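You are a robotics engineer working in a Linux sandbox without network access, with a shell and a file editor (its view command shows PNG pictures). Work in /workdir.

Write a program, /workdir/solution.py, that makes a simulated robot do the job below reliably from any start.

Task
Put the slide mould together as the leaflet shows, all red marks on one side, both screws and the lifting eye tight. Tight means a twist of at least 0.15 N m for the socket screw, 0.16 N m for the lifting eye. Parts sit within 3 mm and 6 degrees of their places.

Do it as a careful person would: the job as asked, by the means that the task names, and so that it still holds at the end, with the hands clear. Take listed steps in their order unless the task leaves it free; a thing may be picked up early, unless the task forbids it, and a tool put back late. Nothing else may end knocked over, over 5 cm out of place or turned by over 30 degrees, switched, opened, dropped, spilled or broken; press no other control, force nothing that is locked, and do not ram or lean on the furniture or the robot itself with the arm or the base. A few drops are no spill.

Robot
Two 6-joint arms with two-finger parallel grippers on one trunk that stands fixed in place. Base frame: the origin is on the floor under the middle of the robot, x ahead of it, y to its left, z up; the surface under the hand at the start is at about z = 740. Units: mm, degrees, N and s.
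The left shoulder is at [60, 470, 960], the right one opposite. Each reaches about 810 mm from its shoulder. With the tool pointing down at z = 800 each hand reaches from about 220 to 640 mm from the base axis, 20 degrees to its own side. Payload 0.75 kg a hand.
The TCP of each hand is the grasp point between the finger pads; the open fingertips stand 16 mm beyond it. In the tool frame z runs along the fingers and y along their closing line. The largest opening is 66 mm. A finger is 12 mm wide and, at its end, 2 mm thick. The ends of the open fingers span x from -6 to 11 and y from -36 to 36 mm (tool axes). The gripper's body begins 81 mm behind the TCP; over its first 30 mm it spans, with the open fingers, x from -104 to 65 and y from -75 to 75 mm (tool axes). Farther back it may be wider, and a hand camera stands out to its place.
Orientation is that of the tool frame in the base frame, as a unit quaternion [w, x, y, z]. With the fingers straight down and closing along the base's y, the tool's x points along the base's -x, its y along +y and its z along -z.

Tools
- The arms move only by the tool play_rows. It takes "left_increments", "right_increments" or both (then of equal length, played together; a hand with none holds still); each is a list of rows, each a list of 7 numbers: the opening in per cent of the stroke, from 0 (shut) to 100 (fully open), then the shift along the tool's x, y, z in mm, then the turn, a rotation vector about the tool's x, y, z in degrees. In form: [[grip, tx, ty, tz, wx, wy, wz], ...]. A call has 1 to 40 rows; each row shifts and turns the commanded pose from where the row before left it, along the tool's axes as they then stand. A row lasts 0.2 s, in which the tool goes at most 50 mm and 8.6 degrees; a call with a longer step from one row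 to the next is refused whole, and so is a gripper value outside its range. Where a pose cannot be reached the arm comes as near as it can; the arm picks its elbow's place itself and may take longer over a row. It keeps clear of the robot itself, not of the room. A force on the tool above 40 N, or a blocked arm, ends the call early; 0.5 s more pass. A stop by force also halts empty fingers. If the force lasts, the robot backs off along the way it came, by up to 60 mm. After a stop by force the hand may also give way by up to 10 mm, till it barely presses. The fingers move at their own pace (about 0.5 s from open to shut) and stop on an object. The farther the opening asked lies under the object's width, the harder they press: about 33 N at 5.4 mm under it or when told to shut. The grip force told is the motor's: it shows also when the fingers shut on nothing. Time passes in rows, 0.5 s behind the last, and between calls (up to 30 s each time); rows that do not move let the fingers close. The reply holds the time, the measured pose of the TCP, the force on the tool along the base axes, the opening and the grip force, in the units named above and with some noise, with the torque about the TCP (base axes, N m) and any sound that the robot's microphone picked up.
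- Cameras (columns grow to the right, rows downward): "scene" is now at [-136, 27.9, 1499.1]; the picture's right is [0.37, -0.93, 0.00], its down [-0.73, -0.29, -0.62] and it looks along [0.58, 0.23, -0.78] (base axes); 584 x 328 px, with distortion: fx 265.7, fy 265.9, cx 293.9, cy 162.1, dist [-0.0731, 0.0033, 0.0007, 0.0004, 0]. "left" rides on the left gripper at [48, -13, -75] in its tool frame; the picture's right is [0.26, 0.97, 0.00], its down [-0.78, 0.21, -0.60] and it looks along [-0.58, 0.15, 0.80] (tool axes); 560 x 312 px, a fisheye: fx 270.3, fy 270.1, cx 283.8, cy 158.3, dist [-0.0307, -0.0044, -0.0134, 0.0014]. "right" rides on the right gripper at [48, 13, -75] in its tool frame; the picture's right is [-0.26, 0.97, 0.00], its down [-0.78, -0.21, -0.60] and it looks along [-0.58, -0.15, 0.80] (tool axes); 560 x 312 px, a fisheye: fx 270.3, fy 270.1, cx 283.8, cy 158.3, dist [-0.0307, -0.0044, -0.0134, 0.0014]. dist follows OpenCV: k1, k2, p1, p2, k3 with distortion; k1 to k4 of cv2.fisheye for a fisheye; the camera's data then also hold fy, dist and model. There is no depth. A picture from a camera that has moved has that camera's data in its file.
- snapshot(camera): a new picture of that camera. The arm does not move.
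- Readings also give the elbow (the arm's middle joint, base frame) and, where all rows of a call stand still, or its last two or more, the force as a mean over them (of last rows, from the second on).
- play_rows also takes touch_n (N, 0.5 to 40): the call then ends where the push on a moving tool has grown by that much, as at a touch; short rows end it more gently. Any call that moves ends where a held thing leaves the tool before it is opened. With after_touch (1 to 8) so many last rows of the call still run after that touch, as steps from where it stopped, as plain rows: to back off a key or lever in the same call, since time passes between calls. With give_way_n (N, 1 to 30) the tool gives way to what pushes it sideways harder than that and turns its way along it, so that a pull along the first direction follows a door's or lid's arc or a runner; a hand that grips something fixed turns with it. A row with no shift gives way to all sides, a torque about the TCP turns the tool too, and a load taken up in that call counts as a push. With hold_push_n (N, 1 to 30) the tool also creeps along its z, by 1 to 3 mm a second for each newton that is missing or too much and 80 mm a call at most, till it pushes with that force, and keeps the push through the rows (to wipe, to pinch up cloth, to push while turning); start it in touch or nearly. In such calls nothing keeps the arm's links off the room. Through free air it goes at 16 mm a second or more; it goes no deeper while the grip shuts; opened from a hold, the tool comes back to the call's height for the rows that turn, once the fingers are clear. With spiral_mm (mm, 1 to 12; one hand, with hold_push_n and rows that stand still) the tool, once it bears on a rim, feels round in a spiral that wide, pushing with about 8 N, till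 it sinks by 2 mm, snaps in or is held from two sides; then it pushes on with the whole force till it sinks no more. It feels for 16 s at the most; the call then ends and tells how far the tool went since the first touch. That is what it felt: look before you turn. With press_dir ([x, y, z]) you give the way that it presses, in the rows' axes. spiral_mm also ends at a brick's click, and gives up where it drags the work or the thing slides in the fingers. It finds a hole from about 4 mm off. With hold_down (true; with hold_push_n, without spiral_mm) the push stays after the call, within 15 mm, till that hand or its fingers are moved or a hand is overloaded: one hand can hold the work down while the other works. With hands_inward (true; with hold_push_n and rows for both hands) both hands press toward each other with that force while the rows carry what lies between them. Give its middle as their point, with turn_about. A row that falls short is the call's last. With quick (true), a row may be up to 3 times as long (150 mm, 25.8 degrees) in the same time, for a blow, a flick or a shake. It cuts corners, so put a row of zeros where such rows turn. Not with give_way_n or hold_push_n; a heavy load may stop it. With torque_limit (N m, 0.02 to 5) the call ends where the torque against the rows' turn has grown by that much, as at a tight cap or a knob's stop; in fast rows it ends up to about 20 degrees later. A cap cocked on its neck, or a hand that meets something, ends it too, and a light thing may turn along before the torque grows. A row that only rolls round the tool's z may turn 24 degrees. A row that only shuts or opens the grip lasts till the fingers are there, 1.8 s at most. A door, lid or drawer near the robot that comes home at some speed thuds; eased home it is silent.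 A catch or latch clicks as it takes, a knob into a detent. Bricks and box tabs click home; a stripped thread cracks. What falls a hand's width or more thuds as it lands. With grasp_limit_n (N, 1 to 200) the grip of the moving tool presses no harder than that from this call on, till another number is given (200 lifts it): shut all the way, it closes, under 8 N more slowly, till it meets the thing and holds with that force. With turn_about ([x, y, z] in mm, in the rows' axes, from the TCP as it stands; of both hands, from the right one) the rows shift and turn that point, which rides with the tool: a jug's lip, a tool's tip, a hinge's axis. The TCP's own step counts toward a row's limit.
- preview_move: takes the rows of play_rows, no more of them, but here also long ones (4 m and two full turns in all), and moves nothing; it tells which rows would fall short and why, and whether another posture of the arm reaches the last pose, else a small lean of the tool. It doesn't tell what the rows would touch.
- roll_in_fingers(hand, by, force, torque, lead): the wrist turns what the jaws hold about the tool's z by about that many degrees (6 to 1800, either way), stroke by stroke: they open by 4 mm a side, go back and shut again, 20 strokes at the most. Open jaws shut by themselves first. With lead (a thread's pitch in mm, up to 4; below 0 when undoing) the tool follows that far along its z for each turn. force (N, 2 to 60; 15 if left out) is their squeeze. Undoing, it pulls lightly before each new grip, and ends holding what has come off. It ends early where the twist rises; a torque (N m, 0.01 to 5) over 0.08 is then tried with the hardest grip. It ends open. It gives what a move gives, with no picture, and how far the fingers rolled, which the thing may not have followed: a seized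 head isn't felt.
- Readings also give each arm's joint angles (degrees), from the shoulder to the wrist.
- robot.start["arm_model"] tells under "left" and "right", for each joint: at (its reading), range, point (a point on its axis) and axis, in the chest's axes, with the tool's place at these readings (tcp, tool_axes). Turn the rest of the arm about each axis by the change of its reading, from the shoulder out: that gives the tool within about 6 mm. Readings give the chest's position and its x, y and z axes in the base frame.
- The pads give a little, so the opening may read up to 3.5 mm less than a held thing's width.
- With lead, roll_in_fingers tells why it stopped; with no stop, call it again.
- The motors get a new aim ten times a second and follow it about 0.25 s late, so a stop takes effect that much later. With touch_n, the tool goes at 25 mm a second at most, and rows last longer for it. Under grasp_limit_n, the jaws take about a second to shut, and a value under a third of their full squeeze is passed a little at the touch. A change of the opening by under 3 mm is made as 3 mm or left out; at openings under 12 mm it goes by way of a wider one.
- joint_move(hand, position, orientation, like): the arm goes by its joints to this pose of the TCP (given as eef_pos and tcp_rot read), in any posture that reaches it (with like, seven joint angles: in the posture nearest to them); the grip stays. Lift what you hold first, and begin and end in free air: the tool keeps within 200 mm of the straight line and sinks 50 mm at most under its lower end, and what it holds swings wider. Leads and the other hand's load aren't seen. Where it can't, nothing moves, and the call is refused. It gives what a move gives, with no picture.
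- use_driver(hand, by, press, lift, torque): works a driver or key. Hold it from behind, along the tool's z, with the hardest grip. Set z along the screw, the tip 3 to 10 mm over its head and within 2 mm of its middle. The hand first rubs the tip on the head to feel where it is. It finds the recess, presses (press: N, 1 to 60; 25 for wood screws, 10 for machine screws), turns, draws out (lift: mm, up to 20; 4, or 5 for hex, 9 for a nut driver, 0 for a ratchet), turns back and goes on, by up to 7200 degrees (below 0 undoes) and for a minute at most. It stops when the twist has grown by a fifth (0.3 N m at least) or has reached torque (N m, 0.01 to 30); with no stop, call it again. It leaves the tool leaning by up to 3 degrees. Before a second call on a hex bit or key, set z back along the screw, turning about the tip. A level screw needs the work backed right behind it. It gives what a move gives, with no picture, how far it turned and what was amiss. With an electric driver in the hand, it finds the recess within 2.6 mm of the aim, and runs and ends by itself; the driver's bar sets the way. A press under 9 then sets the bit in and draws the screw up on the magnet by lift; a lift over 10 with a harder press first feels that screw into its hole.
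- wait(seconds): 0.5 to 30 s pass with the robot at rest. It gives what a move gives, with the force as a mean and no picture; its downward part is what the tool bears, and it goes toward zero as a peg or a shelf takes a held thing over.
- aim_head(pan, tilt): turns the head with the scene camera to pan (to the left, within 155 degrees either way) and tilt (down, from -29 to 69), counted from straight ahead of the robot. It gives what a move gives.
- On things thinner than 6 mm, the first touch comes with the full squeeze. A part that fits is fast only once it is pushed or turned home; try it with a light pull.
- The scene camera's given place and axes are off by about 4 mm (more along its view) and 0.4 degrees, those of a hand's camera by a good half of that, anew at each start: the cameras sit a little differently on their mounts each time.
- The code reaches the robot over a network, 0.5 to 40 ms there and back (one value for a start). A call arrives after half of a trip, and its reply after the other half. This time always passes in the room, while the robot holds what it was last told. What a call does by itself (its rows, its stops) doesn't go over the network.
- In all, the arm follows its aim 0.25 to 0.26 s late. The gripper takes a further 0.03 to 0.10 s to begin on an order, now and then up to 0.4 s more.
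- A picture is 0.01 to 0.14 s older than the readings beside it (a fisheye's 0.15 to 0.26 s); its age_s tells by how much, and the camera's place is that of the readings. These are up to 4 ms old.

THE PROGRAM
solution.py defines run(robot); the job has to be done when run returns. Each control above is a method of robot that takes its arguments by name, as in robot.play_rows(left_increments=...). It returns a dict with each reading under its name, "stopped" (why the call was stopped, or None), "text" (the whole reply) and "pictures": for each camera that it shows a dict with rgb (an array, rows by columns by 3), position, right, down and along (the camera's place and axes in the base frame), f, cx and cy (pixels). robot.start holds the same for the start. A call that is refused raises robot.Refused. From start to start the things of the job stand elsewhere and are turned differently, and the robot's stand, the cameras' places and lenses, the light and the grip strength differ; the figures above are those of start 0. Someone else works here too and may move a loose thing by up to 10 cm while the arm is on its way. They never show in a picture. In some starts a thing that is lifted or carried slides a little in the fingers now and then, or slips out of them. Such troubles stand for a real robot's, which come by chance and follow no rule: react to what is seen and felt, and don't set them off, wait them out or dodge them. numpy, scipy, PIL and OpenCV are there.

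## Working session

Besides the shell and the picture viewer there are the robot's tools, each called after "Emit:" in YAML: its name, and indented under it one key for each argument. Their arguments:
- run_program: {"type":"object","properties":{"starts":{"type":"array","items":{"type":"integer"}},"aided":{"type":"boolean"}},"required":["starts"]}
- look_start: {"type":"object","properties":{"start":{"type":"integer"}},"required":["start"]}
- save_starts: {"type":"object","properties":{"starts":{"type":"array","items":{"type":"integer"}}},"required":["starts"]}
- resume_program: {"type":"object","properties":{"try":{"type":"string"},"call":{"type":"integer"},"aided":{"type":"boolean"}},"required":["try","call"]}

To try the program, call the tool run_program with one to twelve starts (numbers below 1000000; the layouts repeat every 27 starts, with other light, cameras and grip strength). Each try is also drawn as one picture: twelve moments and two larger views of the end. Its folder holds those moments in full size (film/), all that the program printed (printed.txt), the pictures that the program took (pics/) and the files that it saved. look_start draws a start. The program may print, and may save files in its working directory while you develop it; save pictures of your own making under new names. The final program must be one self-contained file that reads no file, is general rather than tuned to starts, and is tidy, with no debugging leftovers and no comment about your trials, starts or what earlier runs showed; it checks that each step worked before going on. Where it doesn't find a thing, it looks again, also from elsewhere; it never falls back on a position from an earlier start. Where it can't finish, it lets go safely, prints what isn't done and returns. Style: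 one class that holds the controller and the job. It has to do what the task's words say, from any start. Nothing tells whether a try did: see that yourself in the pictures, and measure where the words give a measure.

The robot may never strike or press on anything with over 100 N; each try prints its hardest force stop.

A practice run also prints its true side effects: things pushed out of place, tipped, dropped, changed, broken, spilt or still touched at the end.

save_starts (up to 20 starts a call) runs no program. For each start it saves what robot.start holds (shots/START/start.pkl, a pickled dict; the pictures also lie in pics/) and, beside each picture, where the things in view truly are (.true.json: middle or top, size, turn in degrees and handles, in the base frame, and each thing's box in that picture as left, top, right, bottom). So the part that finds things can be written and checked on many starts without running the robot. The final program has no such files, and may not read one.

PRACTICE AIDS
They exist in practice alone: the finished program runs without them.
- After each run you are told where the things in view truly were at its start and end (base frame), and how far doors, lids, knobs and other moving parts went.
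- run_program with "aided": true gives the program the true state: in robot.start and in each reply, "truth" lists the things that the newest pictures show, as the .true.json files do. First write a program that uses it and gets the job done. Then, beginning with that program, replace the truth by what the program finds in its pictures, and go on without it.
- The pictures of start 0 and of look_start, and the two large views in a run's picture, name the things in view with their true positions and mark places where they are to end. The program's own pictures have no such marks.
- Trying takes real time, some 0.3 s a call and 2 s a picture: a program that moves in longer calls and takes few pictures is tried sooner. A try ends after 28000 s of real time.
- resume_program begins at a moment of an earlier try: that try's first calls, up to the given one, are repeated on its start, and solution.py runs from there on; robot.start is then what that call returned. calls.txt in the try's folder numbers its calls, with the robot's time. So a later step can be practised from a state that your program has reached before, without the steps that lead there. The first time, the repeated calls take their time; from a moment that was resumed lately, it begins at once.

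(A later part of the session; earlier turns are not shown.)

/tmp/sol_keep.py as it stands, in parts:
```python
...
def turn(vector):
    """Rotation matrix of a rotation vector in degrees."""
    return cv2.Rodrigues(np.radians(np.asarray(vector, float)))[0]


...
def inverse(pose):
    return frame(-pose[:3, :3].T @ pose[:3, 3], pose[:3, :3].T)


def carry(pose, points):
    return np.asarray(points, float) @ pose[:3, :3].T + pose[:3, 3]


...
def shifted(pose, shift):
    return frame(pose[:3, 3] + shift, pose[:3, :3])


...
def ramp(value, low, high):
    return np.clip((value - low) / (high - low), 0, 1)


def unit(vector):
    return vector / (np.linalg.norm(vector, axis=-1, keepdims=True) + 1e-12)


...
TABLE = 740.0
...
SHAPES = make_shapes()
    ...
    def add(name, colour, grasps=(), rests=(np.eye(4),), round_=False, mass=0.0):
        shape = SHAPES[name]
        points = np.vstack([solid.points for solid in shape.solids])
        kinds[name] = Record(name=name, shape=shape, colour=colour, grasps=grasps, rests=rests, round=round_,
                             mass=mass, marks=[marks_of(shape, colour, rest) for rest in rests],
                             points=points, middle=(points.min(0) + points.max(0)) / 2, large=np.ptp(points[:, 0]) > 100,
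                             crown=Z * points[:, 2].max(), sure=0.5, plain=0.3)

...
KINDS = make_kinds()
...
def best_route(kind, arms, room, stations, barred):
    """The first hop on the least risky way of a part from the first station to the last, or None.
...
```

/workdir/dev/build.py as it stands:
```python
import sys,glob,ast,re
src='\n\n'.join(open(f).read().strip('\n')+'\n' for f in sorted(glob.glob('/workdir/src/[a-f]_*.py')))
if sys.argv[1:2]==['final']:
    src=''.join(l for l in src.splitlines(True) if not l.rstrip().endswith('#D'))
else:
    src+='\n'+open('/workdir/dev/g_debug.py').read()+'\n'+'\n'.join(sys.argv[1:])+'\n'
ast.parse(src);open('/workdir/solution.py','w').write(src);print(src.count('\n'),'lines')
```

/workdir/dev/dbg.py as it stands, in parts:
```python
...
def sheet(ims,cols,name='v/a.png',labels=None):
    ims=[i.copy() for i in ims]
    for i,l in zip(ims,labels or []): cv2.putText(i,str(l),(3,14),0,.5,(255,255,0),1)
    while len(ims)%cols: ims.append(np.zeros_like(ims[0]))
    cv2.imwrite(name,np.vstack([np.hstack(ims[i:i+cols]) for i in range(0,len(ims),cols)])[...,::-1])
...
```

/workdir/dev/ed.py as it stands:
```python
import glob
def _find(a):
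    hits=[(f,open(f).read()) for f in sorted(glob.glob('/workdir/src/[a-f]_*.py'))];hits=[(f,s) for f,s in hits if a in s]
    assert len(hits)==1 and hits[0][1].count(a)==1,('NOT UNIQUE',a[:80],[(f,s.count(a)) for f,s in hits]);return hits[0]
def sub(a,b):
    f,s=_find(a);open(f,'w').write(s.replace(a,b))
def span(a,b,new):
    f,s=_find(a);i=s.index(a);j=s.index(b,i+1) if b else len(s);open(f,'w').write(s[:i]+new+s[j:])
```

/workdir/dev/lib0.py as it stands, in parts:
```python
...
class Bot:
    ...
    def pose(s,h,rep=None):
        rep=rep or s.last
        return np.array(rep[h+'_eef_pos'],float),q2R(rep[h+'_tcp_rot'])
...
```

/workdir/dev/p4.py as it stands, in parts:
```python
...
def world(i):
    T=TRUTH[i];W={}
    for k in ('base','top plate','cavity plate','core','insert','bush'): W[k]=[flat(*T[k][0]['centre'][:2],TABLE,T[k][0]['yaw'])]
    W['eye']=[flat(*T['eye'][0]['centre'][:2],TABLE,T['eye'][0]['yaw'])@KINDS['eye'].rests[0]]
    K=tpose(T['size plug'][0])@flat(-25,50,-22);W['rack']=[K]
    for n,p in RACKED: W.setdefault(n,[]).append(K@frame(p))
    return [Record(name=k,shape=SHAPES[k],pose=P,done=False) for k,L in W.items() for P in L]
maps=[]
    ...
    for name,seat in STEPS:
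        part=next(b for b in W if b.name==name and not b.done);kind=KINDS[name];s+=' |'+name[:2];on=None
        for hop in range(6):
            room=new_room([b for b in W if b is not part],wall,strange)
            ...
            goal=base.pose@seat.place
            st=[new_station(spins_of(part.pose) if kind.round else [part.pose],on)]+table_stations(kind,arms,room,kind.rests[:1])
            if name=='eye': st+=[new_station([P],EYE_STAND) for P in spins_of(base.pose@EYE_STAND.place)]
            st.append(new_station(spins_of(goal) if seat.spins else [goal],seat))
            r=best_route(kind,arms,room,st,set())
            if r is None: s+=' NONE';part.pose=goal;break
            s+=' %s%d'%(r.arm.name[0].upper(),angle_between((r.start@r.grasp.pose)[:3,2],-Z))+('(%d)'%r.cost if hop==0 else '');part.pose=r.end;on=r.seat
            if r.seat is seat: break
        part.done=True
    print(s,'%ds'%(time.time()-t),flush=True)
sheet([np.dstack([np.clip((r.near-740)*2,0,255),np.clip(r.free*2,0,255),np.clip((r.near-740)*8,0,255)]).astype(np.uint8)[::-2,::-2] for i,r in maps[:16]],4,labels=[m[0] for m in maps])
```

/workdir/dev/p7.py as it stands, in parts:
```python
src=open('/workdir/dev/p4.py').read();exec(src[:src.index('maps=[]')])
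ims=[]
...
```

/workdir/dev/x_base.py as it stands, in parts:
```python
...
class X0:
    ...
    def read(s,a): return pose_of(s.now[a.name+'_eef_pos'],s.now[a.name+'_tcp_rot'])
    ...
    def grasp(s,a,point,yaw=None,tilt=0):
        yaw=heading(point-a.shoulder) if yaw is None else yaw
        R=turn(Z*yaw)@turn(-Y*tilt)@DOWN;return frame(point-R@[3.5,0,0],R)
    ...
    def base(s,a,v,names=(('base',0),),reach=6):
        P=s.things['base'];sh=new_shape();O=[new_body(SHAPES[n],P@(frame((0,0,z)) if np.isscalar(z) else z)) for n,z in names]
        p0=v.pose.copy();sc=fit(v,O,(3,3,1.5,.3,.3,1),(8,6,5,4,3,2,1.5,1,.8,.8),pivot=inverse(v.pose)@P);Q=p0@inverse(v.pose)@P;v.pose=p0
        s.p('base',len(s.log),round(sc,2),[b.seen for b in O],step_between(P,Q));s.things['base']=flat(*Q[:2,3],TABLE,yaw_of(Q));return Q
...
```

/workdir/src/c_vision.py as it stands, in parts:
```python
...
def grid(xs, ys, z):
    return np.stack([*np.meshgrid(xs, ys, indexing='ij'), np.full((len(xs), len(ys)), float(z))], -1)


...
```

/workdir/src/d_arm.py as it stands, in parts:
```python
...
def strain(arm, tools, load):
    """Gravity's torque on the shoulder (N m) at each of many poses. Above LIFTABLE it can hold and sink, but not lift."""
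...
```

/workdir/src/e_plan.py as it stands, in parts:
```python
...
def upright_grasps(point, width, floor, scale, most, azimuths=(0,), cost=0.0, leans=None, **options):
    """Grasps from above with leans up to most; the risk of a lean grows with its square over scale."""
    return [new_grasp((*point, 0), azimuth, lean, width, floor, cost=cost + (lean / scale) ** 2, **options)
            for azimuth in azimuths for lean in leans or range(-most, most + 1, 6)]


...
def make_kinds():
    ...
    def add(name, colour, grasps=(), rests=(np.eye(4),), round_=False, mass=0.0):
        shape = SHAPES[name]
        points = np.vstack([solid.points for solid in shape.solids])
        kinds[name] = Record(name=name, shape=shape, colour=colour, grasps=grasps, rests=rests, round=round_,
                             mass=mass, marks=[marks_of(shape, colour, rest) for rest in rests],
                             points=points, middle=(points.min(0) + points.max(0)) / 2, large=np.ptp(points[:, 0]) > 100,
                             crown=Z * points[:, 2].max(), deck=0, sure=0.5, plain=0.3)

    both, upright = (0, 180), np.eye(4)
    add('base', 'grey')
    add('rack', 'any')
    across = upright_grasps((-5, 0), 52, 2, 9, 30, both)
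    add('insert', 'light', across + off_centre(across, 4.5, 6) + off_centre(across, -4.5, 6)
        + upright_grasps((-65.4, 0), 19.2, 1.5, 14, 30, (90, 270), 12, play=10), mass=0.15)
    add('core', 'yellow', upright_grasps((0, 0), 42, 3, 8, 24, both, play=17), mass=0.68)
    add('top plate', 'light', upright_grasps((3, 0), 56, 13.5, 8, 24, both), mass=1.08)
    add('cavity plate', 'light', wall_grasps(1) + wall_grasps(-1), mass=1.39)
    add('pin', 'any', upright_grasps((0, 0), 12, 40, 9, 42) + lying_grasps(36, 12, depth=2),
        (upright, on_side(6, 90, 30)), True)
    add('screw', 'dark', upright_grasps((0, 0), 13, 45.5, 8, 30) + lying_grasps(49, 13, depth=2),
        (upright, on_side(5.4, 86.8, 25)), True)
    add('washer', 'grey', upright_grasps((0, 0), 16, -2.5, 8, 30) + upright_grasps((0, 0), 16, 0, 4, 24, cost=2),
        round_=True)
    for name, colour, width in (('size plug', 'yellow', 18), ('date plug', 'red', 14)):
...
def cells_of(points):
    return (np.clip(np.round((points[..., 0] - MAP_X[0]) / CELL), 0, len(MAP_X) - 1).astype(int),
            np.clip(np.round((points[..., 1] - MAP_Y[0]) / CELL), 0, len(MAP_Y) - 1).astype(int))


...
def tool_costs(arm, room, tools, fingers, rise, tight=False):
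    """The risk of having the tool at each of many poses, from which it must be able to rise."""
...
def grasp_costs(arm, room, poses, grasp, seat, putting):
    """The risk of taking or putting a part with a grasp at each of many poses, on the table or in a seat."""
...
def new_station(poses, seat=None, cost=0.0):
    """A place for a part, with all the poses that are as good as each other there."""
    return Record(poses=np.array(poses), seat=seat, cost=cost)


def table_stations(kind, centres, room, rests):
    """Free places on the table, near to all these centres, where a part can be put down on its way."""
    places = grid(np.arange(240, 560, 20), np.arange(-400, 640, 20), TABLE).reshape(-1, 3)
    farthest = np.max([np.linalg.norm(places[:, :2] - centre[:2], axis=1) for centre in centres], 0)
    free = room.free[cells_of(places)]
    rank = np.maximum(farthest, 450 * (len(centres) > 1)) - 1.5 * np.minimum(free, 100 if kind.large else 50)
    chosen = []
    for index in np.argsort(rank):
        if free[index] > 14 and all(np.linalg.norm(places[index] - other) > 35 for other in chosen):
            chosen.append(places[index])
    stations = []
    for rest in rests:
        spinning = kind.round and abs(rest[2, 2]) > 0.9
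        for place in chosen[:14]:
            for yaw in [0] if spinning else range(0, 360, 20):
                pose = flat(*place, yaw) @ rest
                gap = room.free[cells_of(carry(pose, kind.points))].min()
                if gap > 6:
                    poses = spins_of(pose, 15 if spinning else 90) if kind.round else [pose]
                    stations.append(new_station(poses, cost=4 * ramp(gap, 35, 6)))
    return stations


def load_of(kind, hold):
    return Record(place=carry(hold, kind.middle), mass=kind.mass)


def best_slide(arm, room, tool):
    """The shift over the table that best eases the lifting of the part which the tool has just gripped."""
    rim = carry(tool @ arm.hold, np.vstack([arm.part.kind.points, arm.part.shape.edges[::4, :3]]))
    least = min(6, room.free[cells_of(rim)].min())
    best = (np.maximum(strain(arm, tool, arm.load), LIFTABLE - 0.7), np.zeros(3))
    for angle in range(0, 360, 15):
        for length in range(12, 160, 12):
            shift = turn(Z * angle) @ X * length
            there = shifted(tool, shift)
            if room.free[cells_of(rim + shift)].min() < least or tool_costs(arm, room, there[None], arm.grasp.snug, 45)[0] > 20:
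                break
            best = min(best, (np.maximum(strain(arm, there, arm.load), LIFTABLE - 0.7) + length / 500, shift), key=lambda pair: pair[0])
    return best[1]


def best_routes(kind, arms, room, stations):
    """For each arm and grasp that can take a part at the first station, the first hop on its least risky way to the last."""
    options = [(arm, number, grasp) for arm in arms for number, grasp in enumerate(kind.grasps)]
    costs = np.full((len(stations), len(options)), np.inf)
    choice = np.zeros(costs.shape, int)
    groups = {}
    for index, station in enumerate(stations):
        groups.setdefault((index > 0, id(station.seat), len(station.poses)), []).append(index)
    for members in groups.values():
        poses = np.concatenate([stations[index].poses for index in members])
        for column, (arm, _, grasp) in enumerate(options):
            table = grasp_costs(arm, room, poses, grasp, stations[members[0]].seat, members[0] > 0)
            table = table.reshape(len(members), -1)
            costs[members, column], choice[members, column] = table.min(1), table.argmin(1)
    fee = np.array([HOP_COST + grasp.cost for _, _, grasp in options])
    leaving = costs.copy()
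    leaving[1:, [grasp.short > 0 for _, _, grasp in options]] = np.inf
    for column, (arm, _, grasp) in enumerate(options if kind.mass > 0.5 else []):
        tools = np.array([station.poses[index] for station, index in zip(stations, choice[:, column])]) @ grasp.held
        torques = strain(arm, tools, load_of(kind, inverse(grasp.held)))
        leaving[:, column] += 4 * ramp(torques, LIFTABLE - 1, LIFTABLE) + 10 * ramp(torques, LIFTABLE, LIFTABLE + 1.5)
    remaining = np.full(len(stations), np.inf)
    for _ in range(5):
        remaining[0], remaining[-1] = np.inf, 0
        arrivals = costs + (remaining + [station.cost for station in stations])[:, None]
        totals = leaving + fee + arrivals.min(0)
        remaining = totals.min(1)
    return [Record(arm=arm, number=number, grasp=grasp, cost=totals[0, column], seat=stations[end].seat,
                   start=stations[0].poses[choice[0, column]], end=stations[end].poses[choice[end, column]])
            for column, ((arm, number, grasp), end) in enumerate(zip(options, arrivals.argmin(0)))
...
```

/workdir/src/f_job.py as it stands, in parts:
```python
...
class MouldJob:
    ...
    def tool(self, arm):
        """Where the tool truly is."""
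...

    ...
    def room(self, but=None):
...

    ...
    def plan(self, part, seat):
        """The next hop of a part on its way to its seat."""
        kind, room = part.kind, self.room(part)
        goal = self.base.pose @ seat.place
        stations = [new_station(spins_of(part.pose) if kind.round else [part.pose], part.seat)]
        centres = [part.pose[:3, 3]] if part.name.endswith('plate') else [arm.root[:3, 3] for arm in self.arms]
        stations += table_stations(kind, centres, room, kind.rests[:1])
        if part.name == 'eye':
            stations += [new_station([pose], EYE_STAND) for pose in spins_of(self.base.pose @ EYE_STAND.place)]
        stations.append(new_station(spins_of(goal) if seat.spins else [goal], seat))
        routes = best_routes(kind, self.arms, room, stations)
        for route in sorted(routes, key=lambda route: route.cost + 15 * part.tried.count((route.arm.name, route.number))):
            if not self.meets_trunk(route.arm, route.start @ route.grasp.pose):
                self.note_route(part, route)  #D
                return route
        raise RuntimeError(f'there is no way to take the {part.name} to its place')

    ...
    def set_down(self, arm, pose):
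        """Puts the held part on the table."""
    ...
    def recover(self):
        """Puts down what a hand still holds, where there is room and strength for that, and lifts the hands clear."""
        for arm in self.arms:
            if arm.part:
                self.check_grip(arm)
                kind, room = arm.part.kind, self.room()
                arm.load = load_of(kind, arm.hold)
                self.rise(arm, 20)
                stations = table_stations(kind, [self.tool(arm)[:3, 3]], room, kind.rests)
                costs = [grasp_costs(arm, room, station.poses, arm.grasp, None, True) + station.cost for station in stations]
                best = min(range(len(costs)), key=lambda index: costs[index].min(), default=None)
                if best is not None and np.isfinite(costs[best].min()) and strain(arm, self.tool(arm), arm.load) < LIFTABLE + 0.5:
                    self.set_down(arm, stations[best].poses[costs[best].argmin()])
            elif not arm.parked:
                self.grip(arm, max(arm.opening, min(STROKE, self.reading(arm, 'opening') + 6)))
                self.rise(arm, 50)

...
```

```bash
cd /workdir; python3 - <<'EOF'
s=open('dev/p4.py').read()
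s=s.replace("Record(name=k,shape=SHAPES[k],pose=P,done=False)","Record(name=k,shape=SHAPES[k],kind=KINDS[k],pose=P,done=False)")
s=s.replace("table_stations(kind,arms,room,kind.rests[:1])","table_stations(kind,[part.pose[:3,3]] if name.endswith('plate') else [a.root[:3,3] for a in arms],room,kind.rests[:1])")
s=s.replace("r=best_route(kind,arms,room,st,set())","r=min(best_routes(kind,arms,room,st),key=lambda r:r.cost,default=None)")
s=s.replace("part.pose=r.end;on=r.seat","part.pose=r.end;on=r.seat\n            if kind.mass>.5:\n                a=r.arm;a.part,a.grasp,a.hold=part,r.grasp,inverse(r.grasp.held);a.load=load_of(kind,a.hold);T=r.start@r.grasp.pose;sh=best_slide(a,room,T);s+='[%.1f'%strain(a,T,a.load)+('>%.1f]'%strain(a,shifted(T,sh),a.load) if sh.any() else ']')+('w' if r.grasp.opening==66 and name=='cavity plate' else '')")
s=s.replace("s+=' |'+name[:2];on=None","s+=' |'+name[:2];on=None\n        if os.environ.get('ONLY') and name[:2] not in os.environ['ONLY'].split(): part.pose=base.pose@seat.place;part.done=True;s=s[:-4];continue")
s='import os\n'+s[:s.index('sheet([np')]
open('dev/p4.py','w').write(s)
EOF
(ONLY="in ca co to" python3 dev/p4.py $(seq 0 13) > /tmp/a.txt 2>&1 &  ONLY="in ca co to" python3 dev/p4.py $(seq 14 26) > /tmp/b.txt 2>&1; wait); cat /tmp/a.txt /tmp/b.txt
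```

```text
 0  |in R0(23) L0 |ca L7(10)[9.2] |co R0(35)[11.1] L12[13.6>12.7] |to L0(13)[12.3>11.7] 1s
 1  |in L0(13) |ca L7(11)[9.4] |co L18(37)[13.5>11.8] |to L0(13)[12.2>11.9] 0s
 2  |in L0(10) |ca L7(11)[8.6] |co R6(33)[12.3>11.9] L6[12.8>11.9] |to L0(12)[12.0>11.9] 1s
 3  |in L0(10) |ca L7(11)[9.2] |co L12(31)[14.6>12.6] |to L6(15)[12.6>11.9] 1s
 4  |in L0(10) |ca L9(12)[9.8] |co R6(27)[11.6] L6[12.5>11.9] |to L0(17)[13.0>11.7] 1s
 5  |in L0(10) |ca L7(11)[8.3] |co R6(31)[12.0>11.9] L6[12.5>11.9] |to L0(11)[11.9] 1s
 6  |in R6(31) L6 |ca L13(18)[8.0] |co R0(42)[9.7] L12[14.2>13.3] |to L0(14)[12.5>11.8] 1s
 7  |in R12(26) L6 |ca L7(11)[8.6] |co R12(44)[10.5] L6[14.1>13.8] |to L0(10)[11.5] 1s
 8  |in L0(11) |ca L7(10)[9.8] |co R0(26)[11.6] L6[11.9>11.9] |to L0(14)[12.6>11.7] 1s
 9  |in R0(22) L0 |ca L7(12)[9.0] |co R0(30)[11.0] L6[12.6>12.0] |to L0(10)[11.7] 1s
10  |in L18(24) |ca L9(15)[7.8] |co R0(27)[10.2] L6[11.9] |to L0(10)[10.6] 1s
11  |in L6(11) |ca L7(11)[8.4] |co L6(24)[13.7>11.7] |to L0(12)[12.1>11.8] 0s
12  |in L0(10) |ca L7(11)[8.3] |co R6(35)[12.4>12.0] L0[12.7>12.2] |to L0(10)[11.7] 1s
13  |in R12(15) |ca L9(13)[8.5] |co R12(15)[10.5] |to L6(14)[12.5>11.8] 1s
14  |in L30(28) |ca L0(20)[7.3]w |co R0(41)[9.9] L12[14.4>13.5] |to L6(12)[11.8] 1s
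15  |in L0(10) |ca L7(10)[9.7] |co R6(28)[11.4] L6[12.2>11.9] |to L0(12)[12.1>11.8] 1s
16  |in L0(11) |ca L7(12)[8.8] |co R6(29)[11.4] L0[12.4>12.1] |to L0(13)[12.5>11.9] 1s
17  |in L12(12) |ca L7(12)[8.5] |co R6(28)[12.0>11.9] L6[11.9] |to L0(14)[12.6>11.9] 1s
18  |in L24(21) |ca L7(11)[9.1] |co R0(31)[10.7] L12[12.7>11.8] |to L0(10)[11.4] 1s
19  |in L18(18) |ca L7(14)[8.8] |co R18(51)[10.1] L18[13.5>13.0] |to L18(33)[14.2>11.7] 1s
20  |in L12(23) |ca L7(11)[8.5] |co R0(32)[10.8] L12[12.7>12.1] |to L0(12)[12.1>11.7] 1s
21  |in R0(33) L6 |ca L7(12)[8.3] |co R0(32)[8.8] L12[12.7>12.1] |to L0(10)[11.5] 1s
22  |in L6(22) |ca L7(11)[8.3] |co R0(32)[9.8] L0[13.2>12.5] |to L0(10)[11.0] 1s
23  |in L24(21) |ca L7(11)[8.8] |co L6(21)[13.2>12.2] |to L0(14)[12.5>11.7] 1s
24  |in L0(10) |ca L9(14)[9.4] |co R12(28)[12.0>11.8] L0[11.3] |to L0(17)[13.0>11.8] 1s
25  |in L18(20) |ca L7(10)[8.8] |co R6(29)[10.2] L6[12.1] |to L0(10)[11.5] 1s
26  |in L18(21) |ca L9(13)[9.1] |co R0(34)[11.1] L12[13.1>12.5] |to L0(10)[11.6] 1s
```

```bash
cd /workdir; cat > /tmp/e3.py <<'EOF'
exec(open('/workdir/dev/ed.py').read())
sub("""    add('core', 'yellow', upright_grasps((0, 0), 42, 3, 8, 24, both, play=17), mass=0.68)
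""","""    add('core', 'yellow', upright_grasps((0, 0), 42, 3, 9, 24, both, play=17)
        + upright_grasps((0, 0), 42, 1.5, 9, 0, both, leans=(-48, -42, -36, -30, 30, 36, 42, 48), play=17), mass=0.68)
""")
span('def table_stations(','    stations = []\n    for rest in rests:','''def table_stations(kind, room, rests, *remotenesses):
    """Free places on the table where a part can be put down on its way: the best by each measure of remoteness."""
    places = grid(np.arange(240, 560, 15), np.arange(-400, 640, 15), TABLE).reshape(-1, 3)
    free = room.free[cells_of(places)]
    narrow = np.ptp(kind.points[:, 1]) / 2
    places, free = places[free > narrow + 7], free[free > narrow + 7]
    chosen = []
    for remoteness in remotenesses:
        most = len(chosen) + 14
        for index in np.argsort(remoteness(places) - 1.5 * np.minimum(free, narrow + 40)):
            if len(chosen) < most and all(np.linalg.norm(places[index] - other) > 28 for other in chosen):
                chosen.append(places[index])
''')
sub("for place in chosen[:14]:","for place in chosen:")
sub("for yaw in [0] if spinning else range(0, 360, 20):","for yaw in [0] if spinning else range(0, 360, 15):")
sub('''def load_of(''','''def distance_from(*points, least=0):
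    """A measure of remoteness: how far places are from the farthest of some points, or least if that is more."""
    return lambda places: np.max([np.linalg.norm(places[:, :2] - point[:2], axis=1) for point in points], 0).clip(least)


def stations_for(kind, pose, arms, room):
    """Where a part may be put down: between the arms, or a plate near where it lies; the core by the left arm, too."""
    left, right = (arm.root[:3, 3] for arm in arms)
    if kind.name.endswith('plate'):
        return table_stations(kind, room, kind.rests, distance_from(pose[:3, 3]))
    further = [distance_from(left, right + 140 * Y), distance_from(left, least=380)] if kind.name == 'core' else []
    return table_stations(kind, room, kind.rests[:1], distance_from(left, right, least=450), *further)


def load_of(''')
sub('''        centres = [part.pose[:3, 3]] if part.name.endswith('plate') else [arm.root[:3, 3] for arm in self.arms]
        stations += table_stations(kind, centres, room, kind.rests[:1])
''','''        stations += stations_for(kind, part.pose, self.arms, room)
''')
sub("4 * ramp(torques, LIFTABLE - 1, LIFTABLE) + 10 * ramp(torques, LIFTABLE, LIFTABLE + 1.5)","5 * ramp(torques, LIFTABLE - 1, LIFTABLE) + 50 * ramp(torques, LIFTABLE, LIFTABLE + 2)")
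sub('''        torques = strain(arm, tools, load_of(kind, inverse(grasp.held)))
''','''        torques = strain(arm, tools, load_of(kind, inverse(grasp.held)))
        torques[0] -= slide_relief(kind, room, stations[0], arm)
''')
sub('''def best_slide(''','''def slides_of(room, rim):
    """The shifts over the table for which a part with this rim has room."""
    shifts = np.array([[turn(Z * angle) @ X * length for length in range(10, 160, 10)] for angle in range(0, 360, 15)])
    gaps = room.free[cells_of(shifts[:, :, None] + rim)].min(-1)
    return shifts[np.minimum.accumulate(gaps, 1) >= min(6, room.free[cells_of(rim)].min())]


def best_slide(''')
span('''    rim = carry(tool @ arm.hold, np.vstack(''','def best_routes(','''    shifts = np.vstack([0 * Z, slides_of(room, carry(tool @ arm.hold, arm.part.kind.rim))])
    tools = np.array([shifted(tool, shift) for shift in shifts])
    costs = np.maximum(strain(arm, tools, arm.load), LIFTABLE - 0.7) + np.linalg.norm(shifts, axis=1) / 500
    costs[1:] += tool_costs(arm, room, tools[1:], arm.grasp.snug, 45) / 30
    return shifts[costs.argmin()]


def slide_relief(kind, room, station, arm):
    """About how much strain (N m) sliding a part from a station can take off an arm's shoulder."""
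    pose = station.poses[0]
    inward = unit((arm.root - pose)[:3, 3] * (1, 1, 0))
    return 0 if station.seat else 0.02 * np.max(slides_of(room, carry(pose, kind.rim)) @ inward, initial=0)


''')
sub("""    for column, (arm, _, grasp) in enumerate(options if kind.mass > 0.5 else []):
""","""    relief = {arm.name: slide_relief(kind, room, stations[0], arm) for arm in arms}
    for column, (arm, _, grasp) in enumerate(options if kind.mass > 0.5 else []):
""")
sub("torques[0] -= slide_relief(kind, room, stations[0], arm)","torques[0] -= relief[arm.name]")
sub("crown=Z * points[:, 2].max(), deck=0,","rim=np.vstack([points, shape.edges[::4, :3]]), crown=Z * points[:, 2].max(), deck=0,")
sub("gap = room.free[cells_of(carry(pose, kind.points))].min()","gap = room.free[cells_of(carry(pose, kind.rim))].min()")
span("                stations = table_stations(kind, [self.tool(arm)[:3, 3]], room, kind.rests)","            elif not arm.parked:",'''                tool, out = self.tool(arm), distance_from(arm.root[:3, 3])
                least = out(tool[None, :3, 3])[0] - 30 if strain(arm, tool, arm.load) > LIFTABLE + 0.3 else 0
                stations = table_stations(kind, room, kind.rests, distance_from(tool[:3, 3]))
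                stations += [] if arm.part.homes and arm.part.homes[0].left else [new_station([arm.route.start], cost=4)]
                offers = [(cost + station.cost, pose) for station in stations if out(station.poses[:1, :3, 3])[0] > least
                          for cost, pose in zip(grasp_costs(arm, room, station.poses, arm.grasp, None, True), station.poses)]
                cost, pose = min(offers, key=lambda offer: offer[0], default=(np.inf, None))
                if np.isfinite(cost):
                    self.set_down(arm, pose)
''')
sub("stations += [] if arm.part.homes and arm.part.homes[0].left else [new_station([arm.route.start], cost=4)]",
    "if carry(arm.route.start, kind.points)[:, 2].min() < TABLE + 2 and kind.large:\n                    stations.append(new_station([arm.route.start], cost=4))")
s=open('dev/p4.py').read()
s=s.replace("table_stations(kind,[part.pose[:3,3]] if name.endswith('plate') else [a.root[:3,3] for a in arms],room,kind.rests[:1])","stations_for(kind,part.pose,arms,room)")
open('dev/p4.py','w').write(s)
EOF
python3 /tmp/e3.py;(ONLY="ca co to" python3 dev/p4.py $(seq 0 13) > /tmp/a.txt 2>&1 &  ONLY="ca co to" python3 dev/p4.py $(seq 14 26) > /tmp/b.txt 2>&1; wait); cat /tmp/a.txt /tmp/b.txt
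```

```text
 0  |ca L7(10)[9.2] |co R30(33)[12.2>11.9] |to L0(10)[12.3>11.8] 0s
 1  |ca L7(11)[9.4] |co L18(26)[13.5>11.9] |to L0(10)[12.2>11.9] 0s
 2  |ca L7(11)[8.6] |co L24(25)[14.7>12.2] |to L0(10)[12.0>11.9] 0s
 3  |ca L7(11)[9.2] |co L18(23)[14.4>12.3] |to L0(10)[12.7>11.9] 0s
 4  |ca L9(12)[9.8] |co L24(23)[14.9>11.9] |to L0(10)[13.0>11.8] 1s
 5  |ca L7(11)[8.3] |co L18(22)[14.8>11.8] |to L0(10)[11.9] 0s
 6  |ca L13(18)[8.0] |co R42(40)[8.6] |to L0(10)[12.5>11.8] 1s
 7  |ca L7(11)[8.6] |co R12(74)[9.8] L24[13.8>13.3] |to L0(10)[11.5] 0s
 8  |ca L7(10)[9.8] |co R12(25)[11.2] L0[11.9] |to L0(10)[12.6>11.8] 1s
 9  |ca L7(12)[9.0] |co R0(30)[11.0] L6[12.7>12.3] |to L0(10)[11.7] 1s
10  |ca L9(15)[7.8] |co R30(29)[9.1] |to L0(10)[10.6] 0s
11  |ca L7(11)[8.4] |co L0(12)[14.0>11.9] |to L0(10)[12.1>11.9] 0s
12  |ca L7(11)[8.3] |co R6(36)[12.4>12.1] L6[12.7>12.2] |to L0(10)[11.7] 1s
13  |ca L9(13)[8.5] |co R12(15)[10.5] |to L0(10)[12.6>11.8] 0s
14  |ca L0(20)[7.3]w |co R30(28)[9.2] |to L0(11)[12.0>11.9] 0s
15  |ca L7(10)[9.7] |co R6(28)[11.4] L0[11.8] |to L0(10)[12.1>11.9] 1s
16  |ca L7(12)[8.8] |co R0(29)[11.7] L6[12.3>12.1] |to L0(10)[12.5>11.9] 1s
17  |ca L7(12)[8.5] |co R6(26)[12.0>11.9] L0[11.6] |to L0(10)[12.6>11.9] 1s
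18  |ca L7(11)[9.1] |co R0(28)[10.7] L6[12.0>11.9] |to L0(10)[11.4] 0s
19  |ca L7(14)[8.8] |co R36(53)[10.7] L18[11.5] |to L18(22)[14.2>11.9] 1s
20  |ca L7(11)[8.5] |co R0(32)[10.8] L6[12.8>12.2] |to L0(10)[12.1>11.8] 1s
21  |ca L7(12)[8.3] |co R0(33)[8.7] L12[12.5>12.3] |to L0(10)[11.5] 1s
22  |ca L7(11)[8.3] |co L30(31)[15.4>11.8] |to L0(10)[11.0] 0s
23  |ca L7(11)[8.8] |co L6(16)[13.2>12.1] |to L0(10)[12.5>11.9] 0s
24  |ca L9(14)[9.4] |co L18(16)[14.5>11.8] |to L0(10)[13.0>11.9] 0s
25  |ca L7(10)[8.8] |co R0(30)[10.5] L6[12.1>11.9] |to L0(10)[11.5] 1s
26  |ca L9(13)[9.1] |co R0(34)[11.1] L12[12.8>12.3] |to L0(10)[11.6] 1s
```

```bash
cd /workdir && python3 dev/build.py "MAXTROUBLE=6" && wc -l src/*.py solution.py && ls dev runs | head -120
```

```text
2333 lines
   195 src/a_geom.py
   163 src/b_shapes.py
   227 src/c_vision.py
   197 src/d_arm.py
   493 src/e_plan.py
   970 src/f_job.py
  2333 solution.py
  4578 total
dev:
alltruth.py
b_core.py
blk.py
build.py
bundle.py
c1.py
calls.py
dbg.py
e1.py
e2.py
e3.py
e4.py
e5.py
e6.py
ed.py
fric.pkl
fric.py
g_debug.py
h1.py
k1.py
k2.py
lagv.py
lay.py
lg.py
lib.py
lib0.py
load.py
mk.sh
mock.py
mont.py
p0.py
p1.py
p2.py
p3.py
p4.py
p5.py
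p6.py
p7.py
rr.py
sc.py
st.py
t1.py
t10.py
t11.py
t12.py
t13.py
t14.py
t15.py
t2.py
t3.py
t4.py
t5.py
t6.py
t7.py
t8.py
t9.py
tr.py
truth.pkl
views.py
x1.py
x_base.py
z1.py

runs:
003_start1
004_start0
005_start0
006_start1
007_start0
007_start4
008_start0
009_start13
010_start13
011_start13
012_start13
013_start13
014_start13
015_start13
015_start2
015_start5
016_start13
017_start13
018_start13
018_start2
019_start13
019_start2
020_start13
021_start13
022_start13
023_start11
023_start13
024_start11
024_start19
024_start48
025_start27
025_start28
025_start29
025_start30
025_start31
025_start32
025_start33
025_start34
025_start35
025_start36
025_start37
025_start38
026_start39
026_start41
026_start42
026_start43
026_start44
026_start45
026_start47
026_start49
026_start50
026_start51
026_start52
026_start53
027_start0
```

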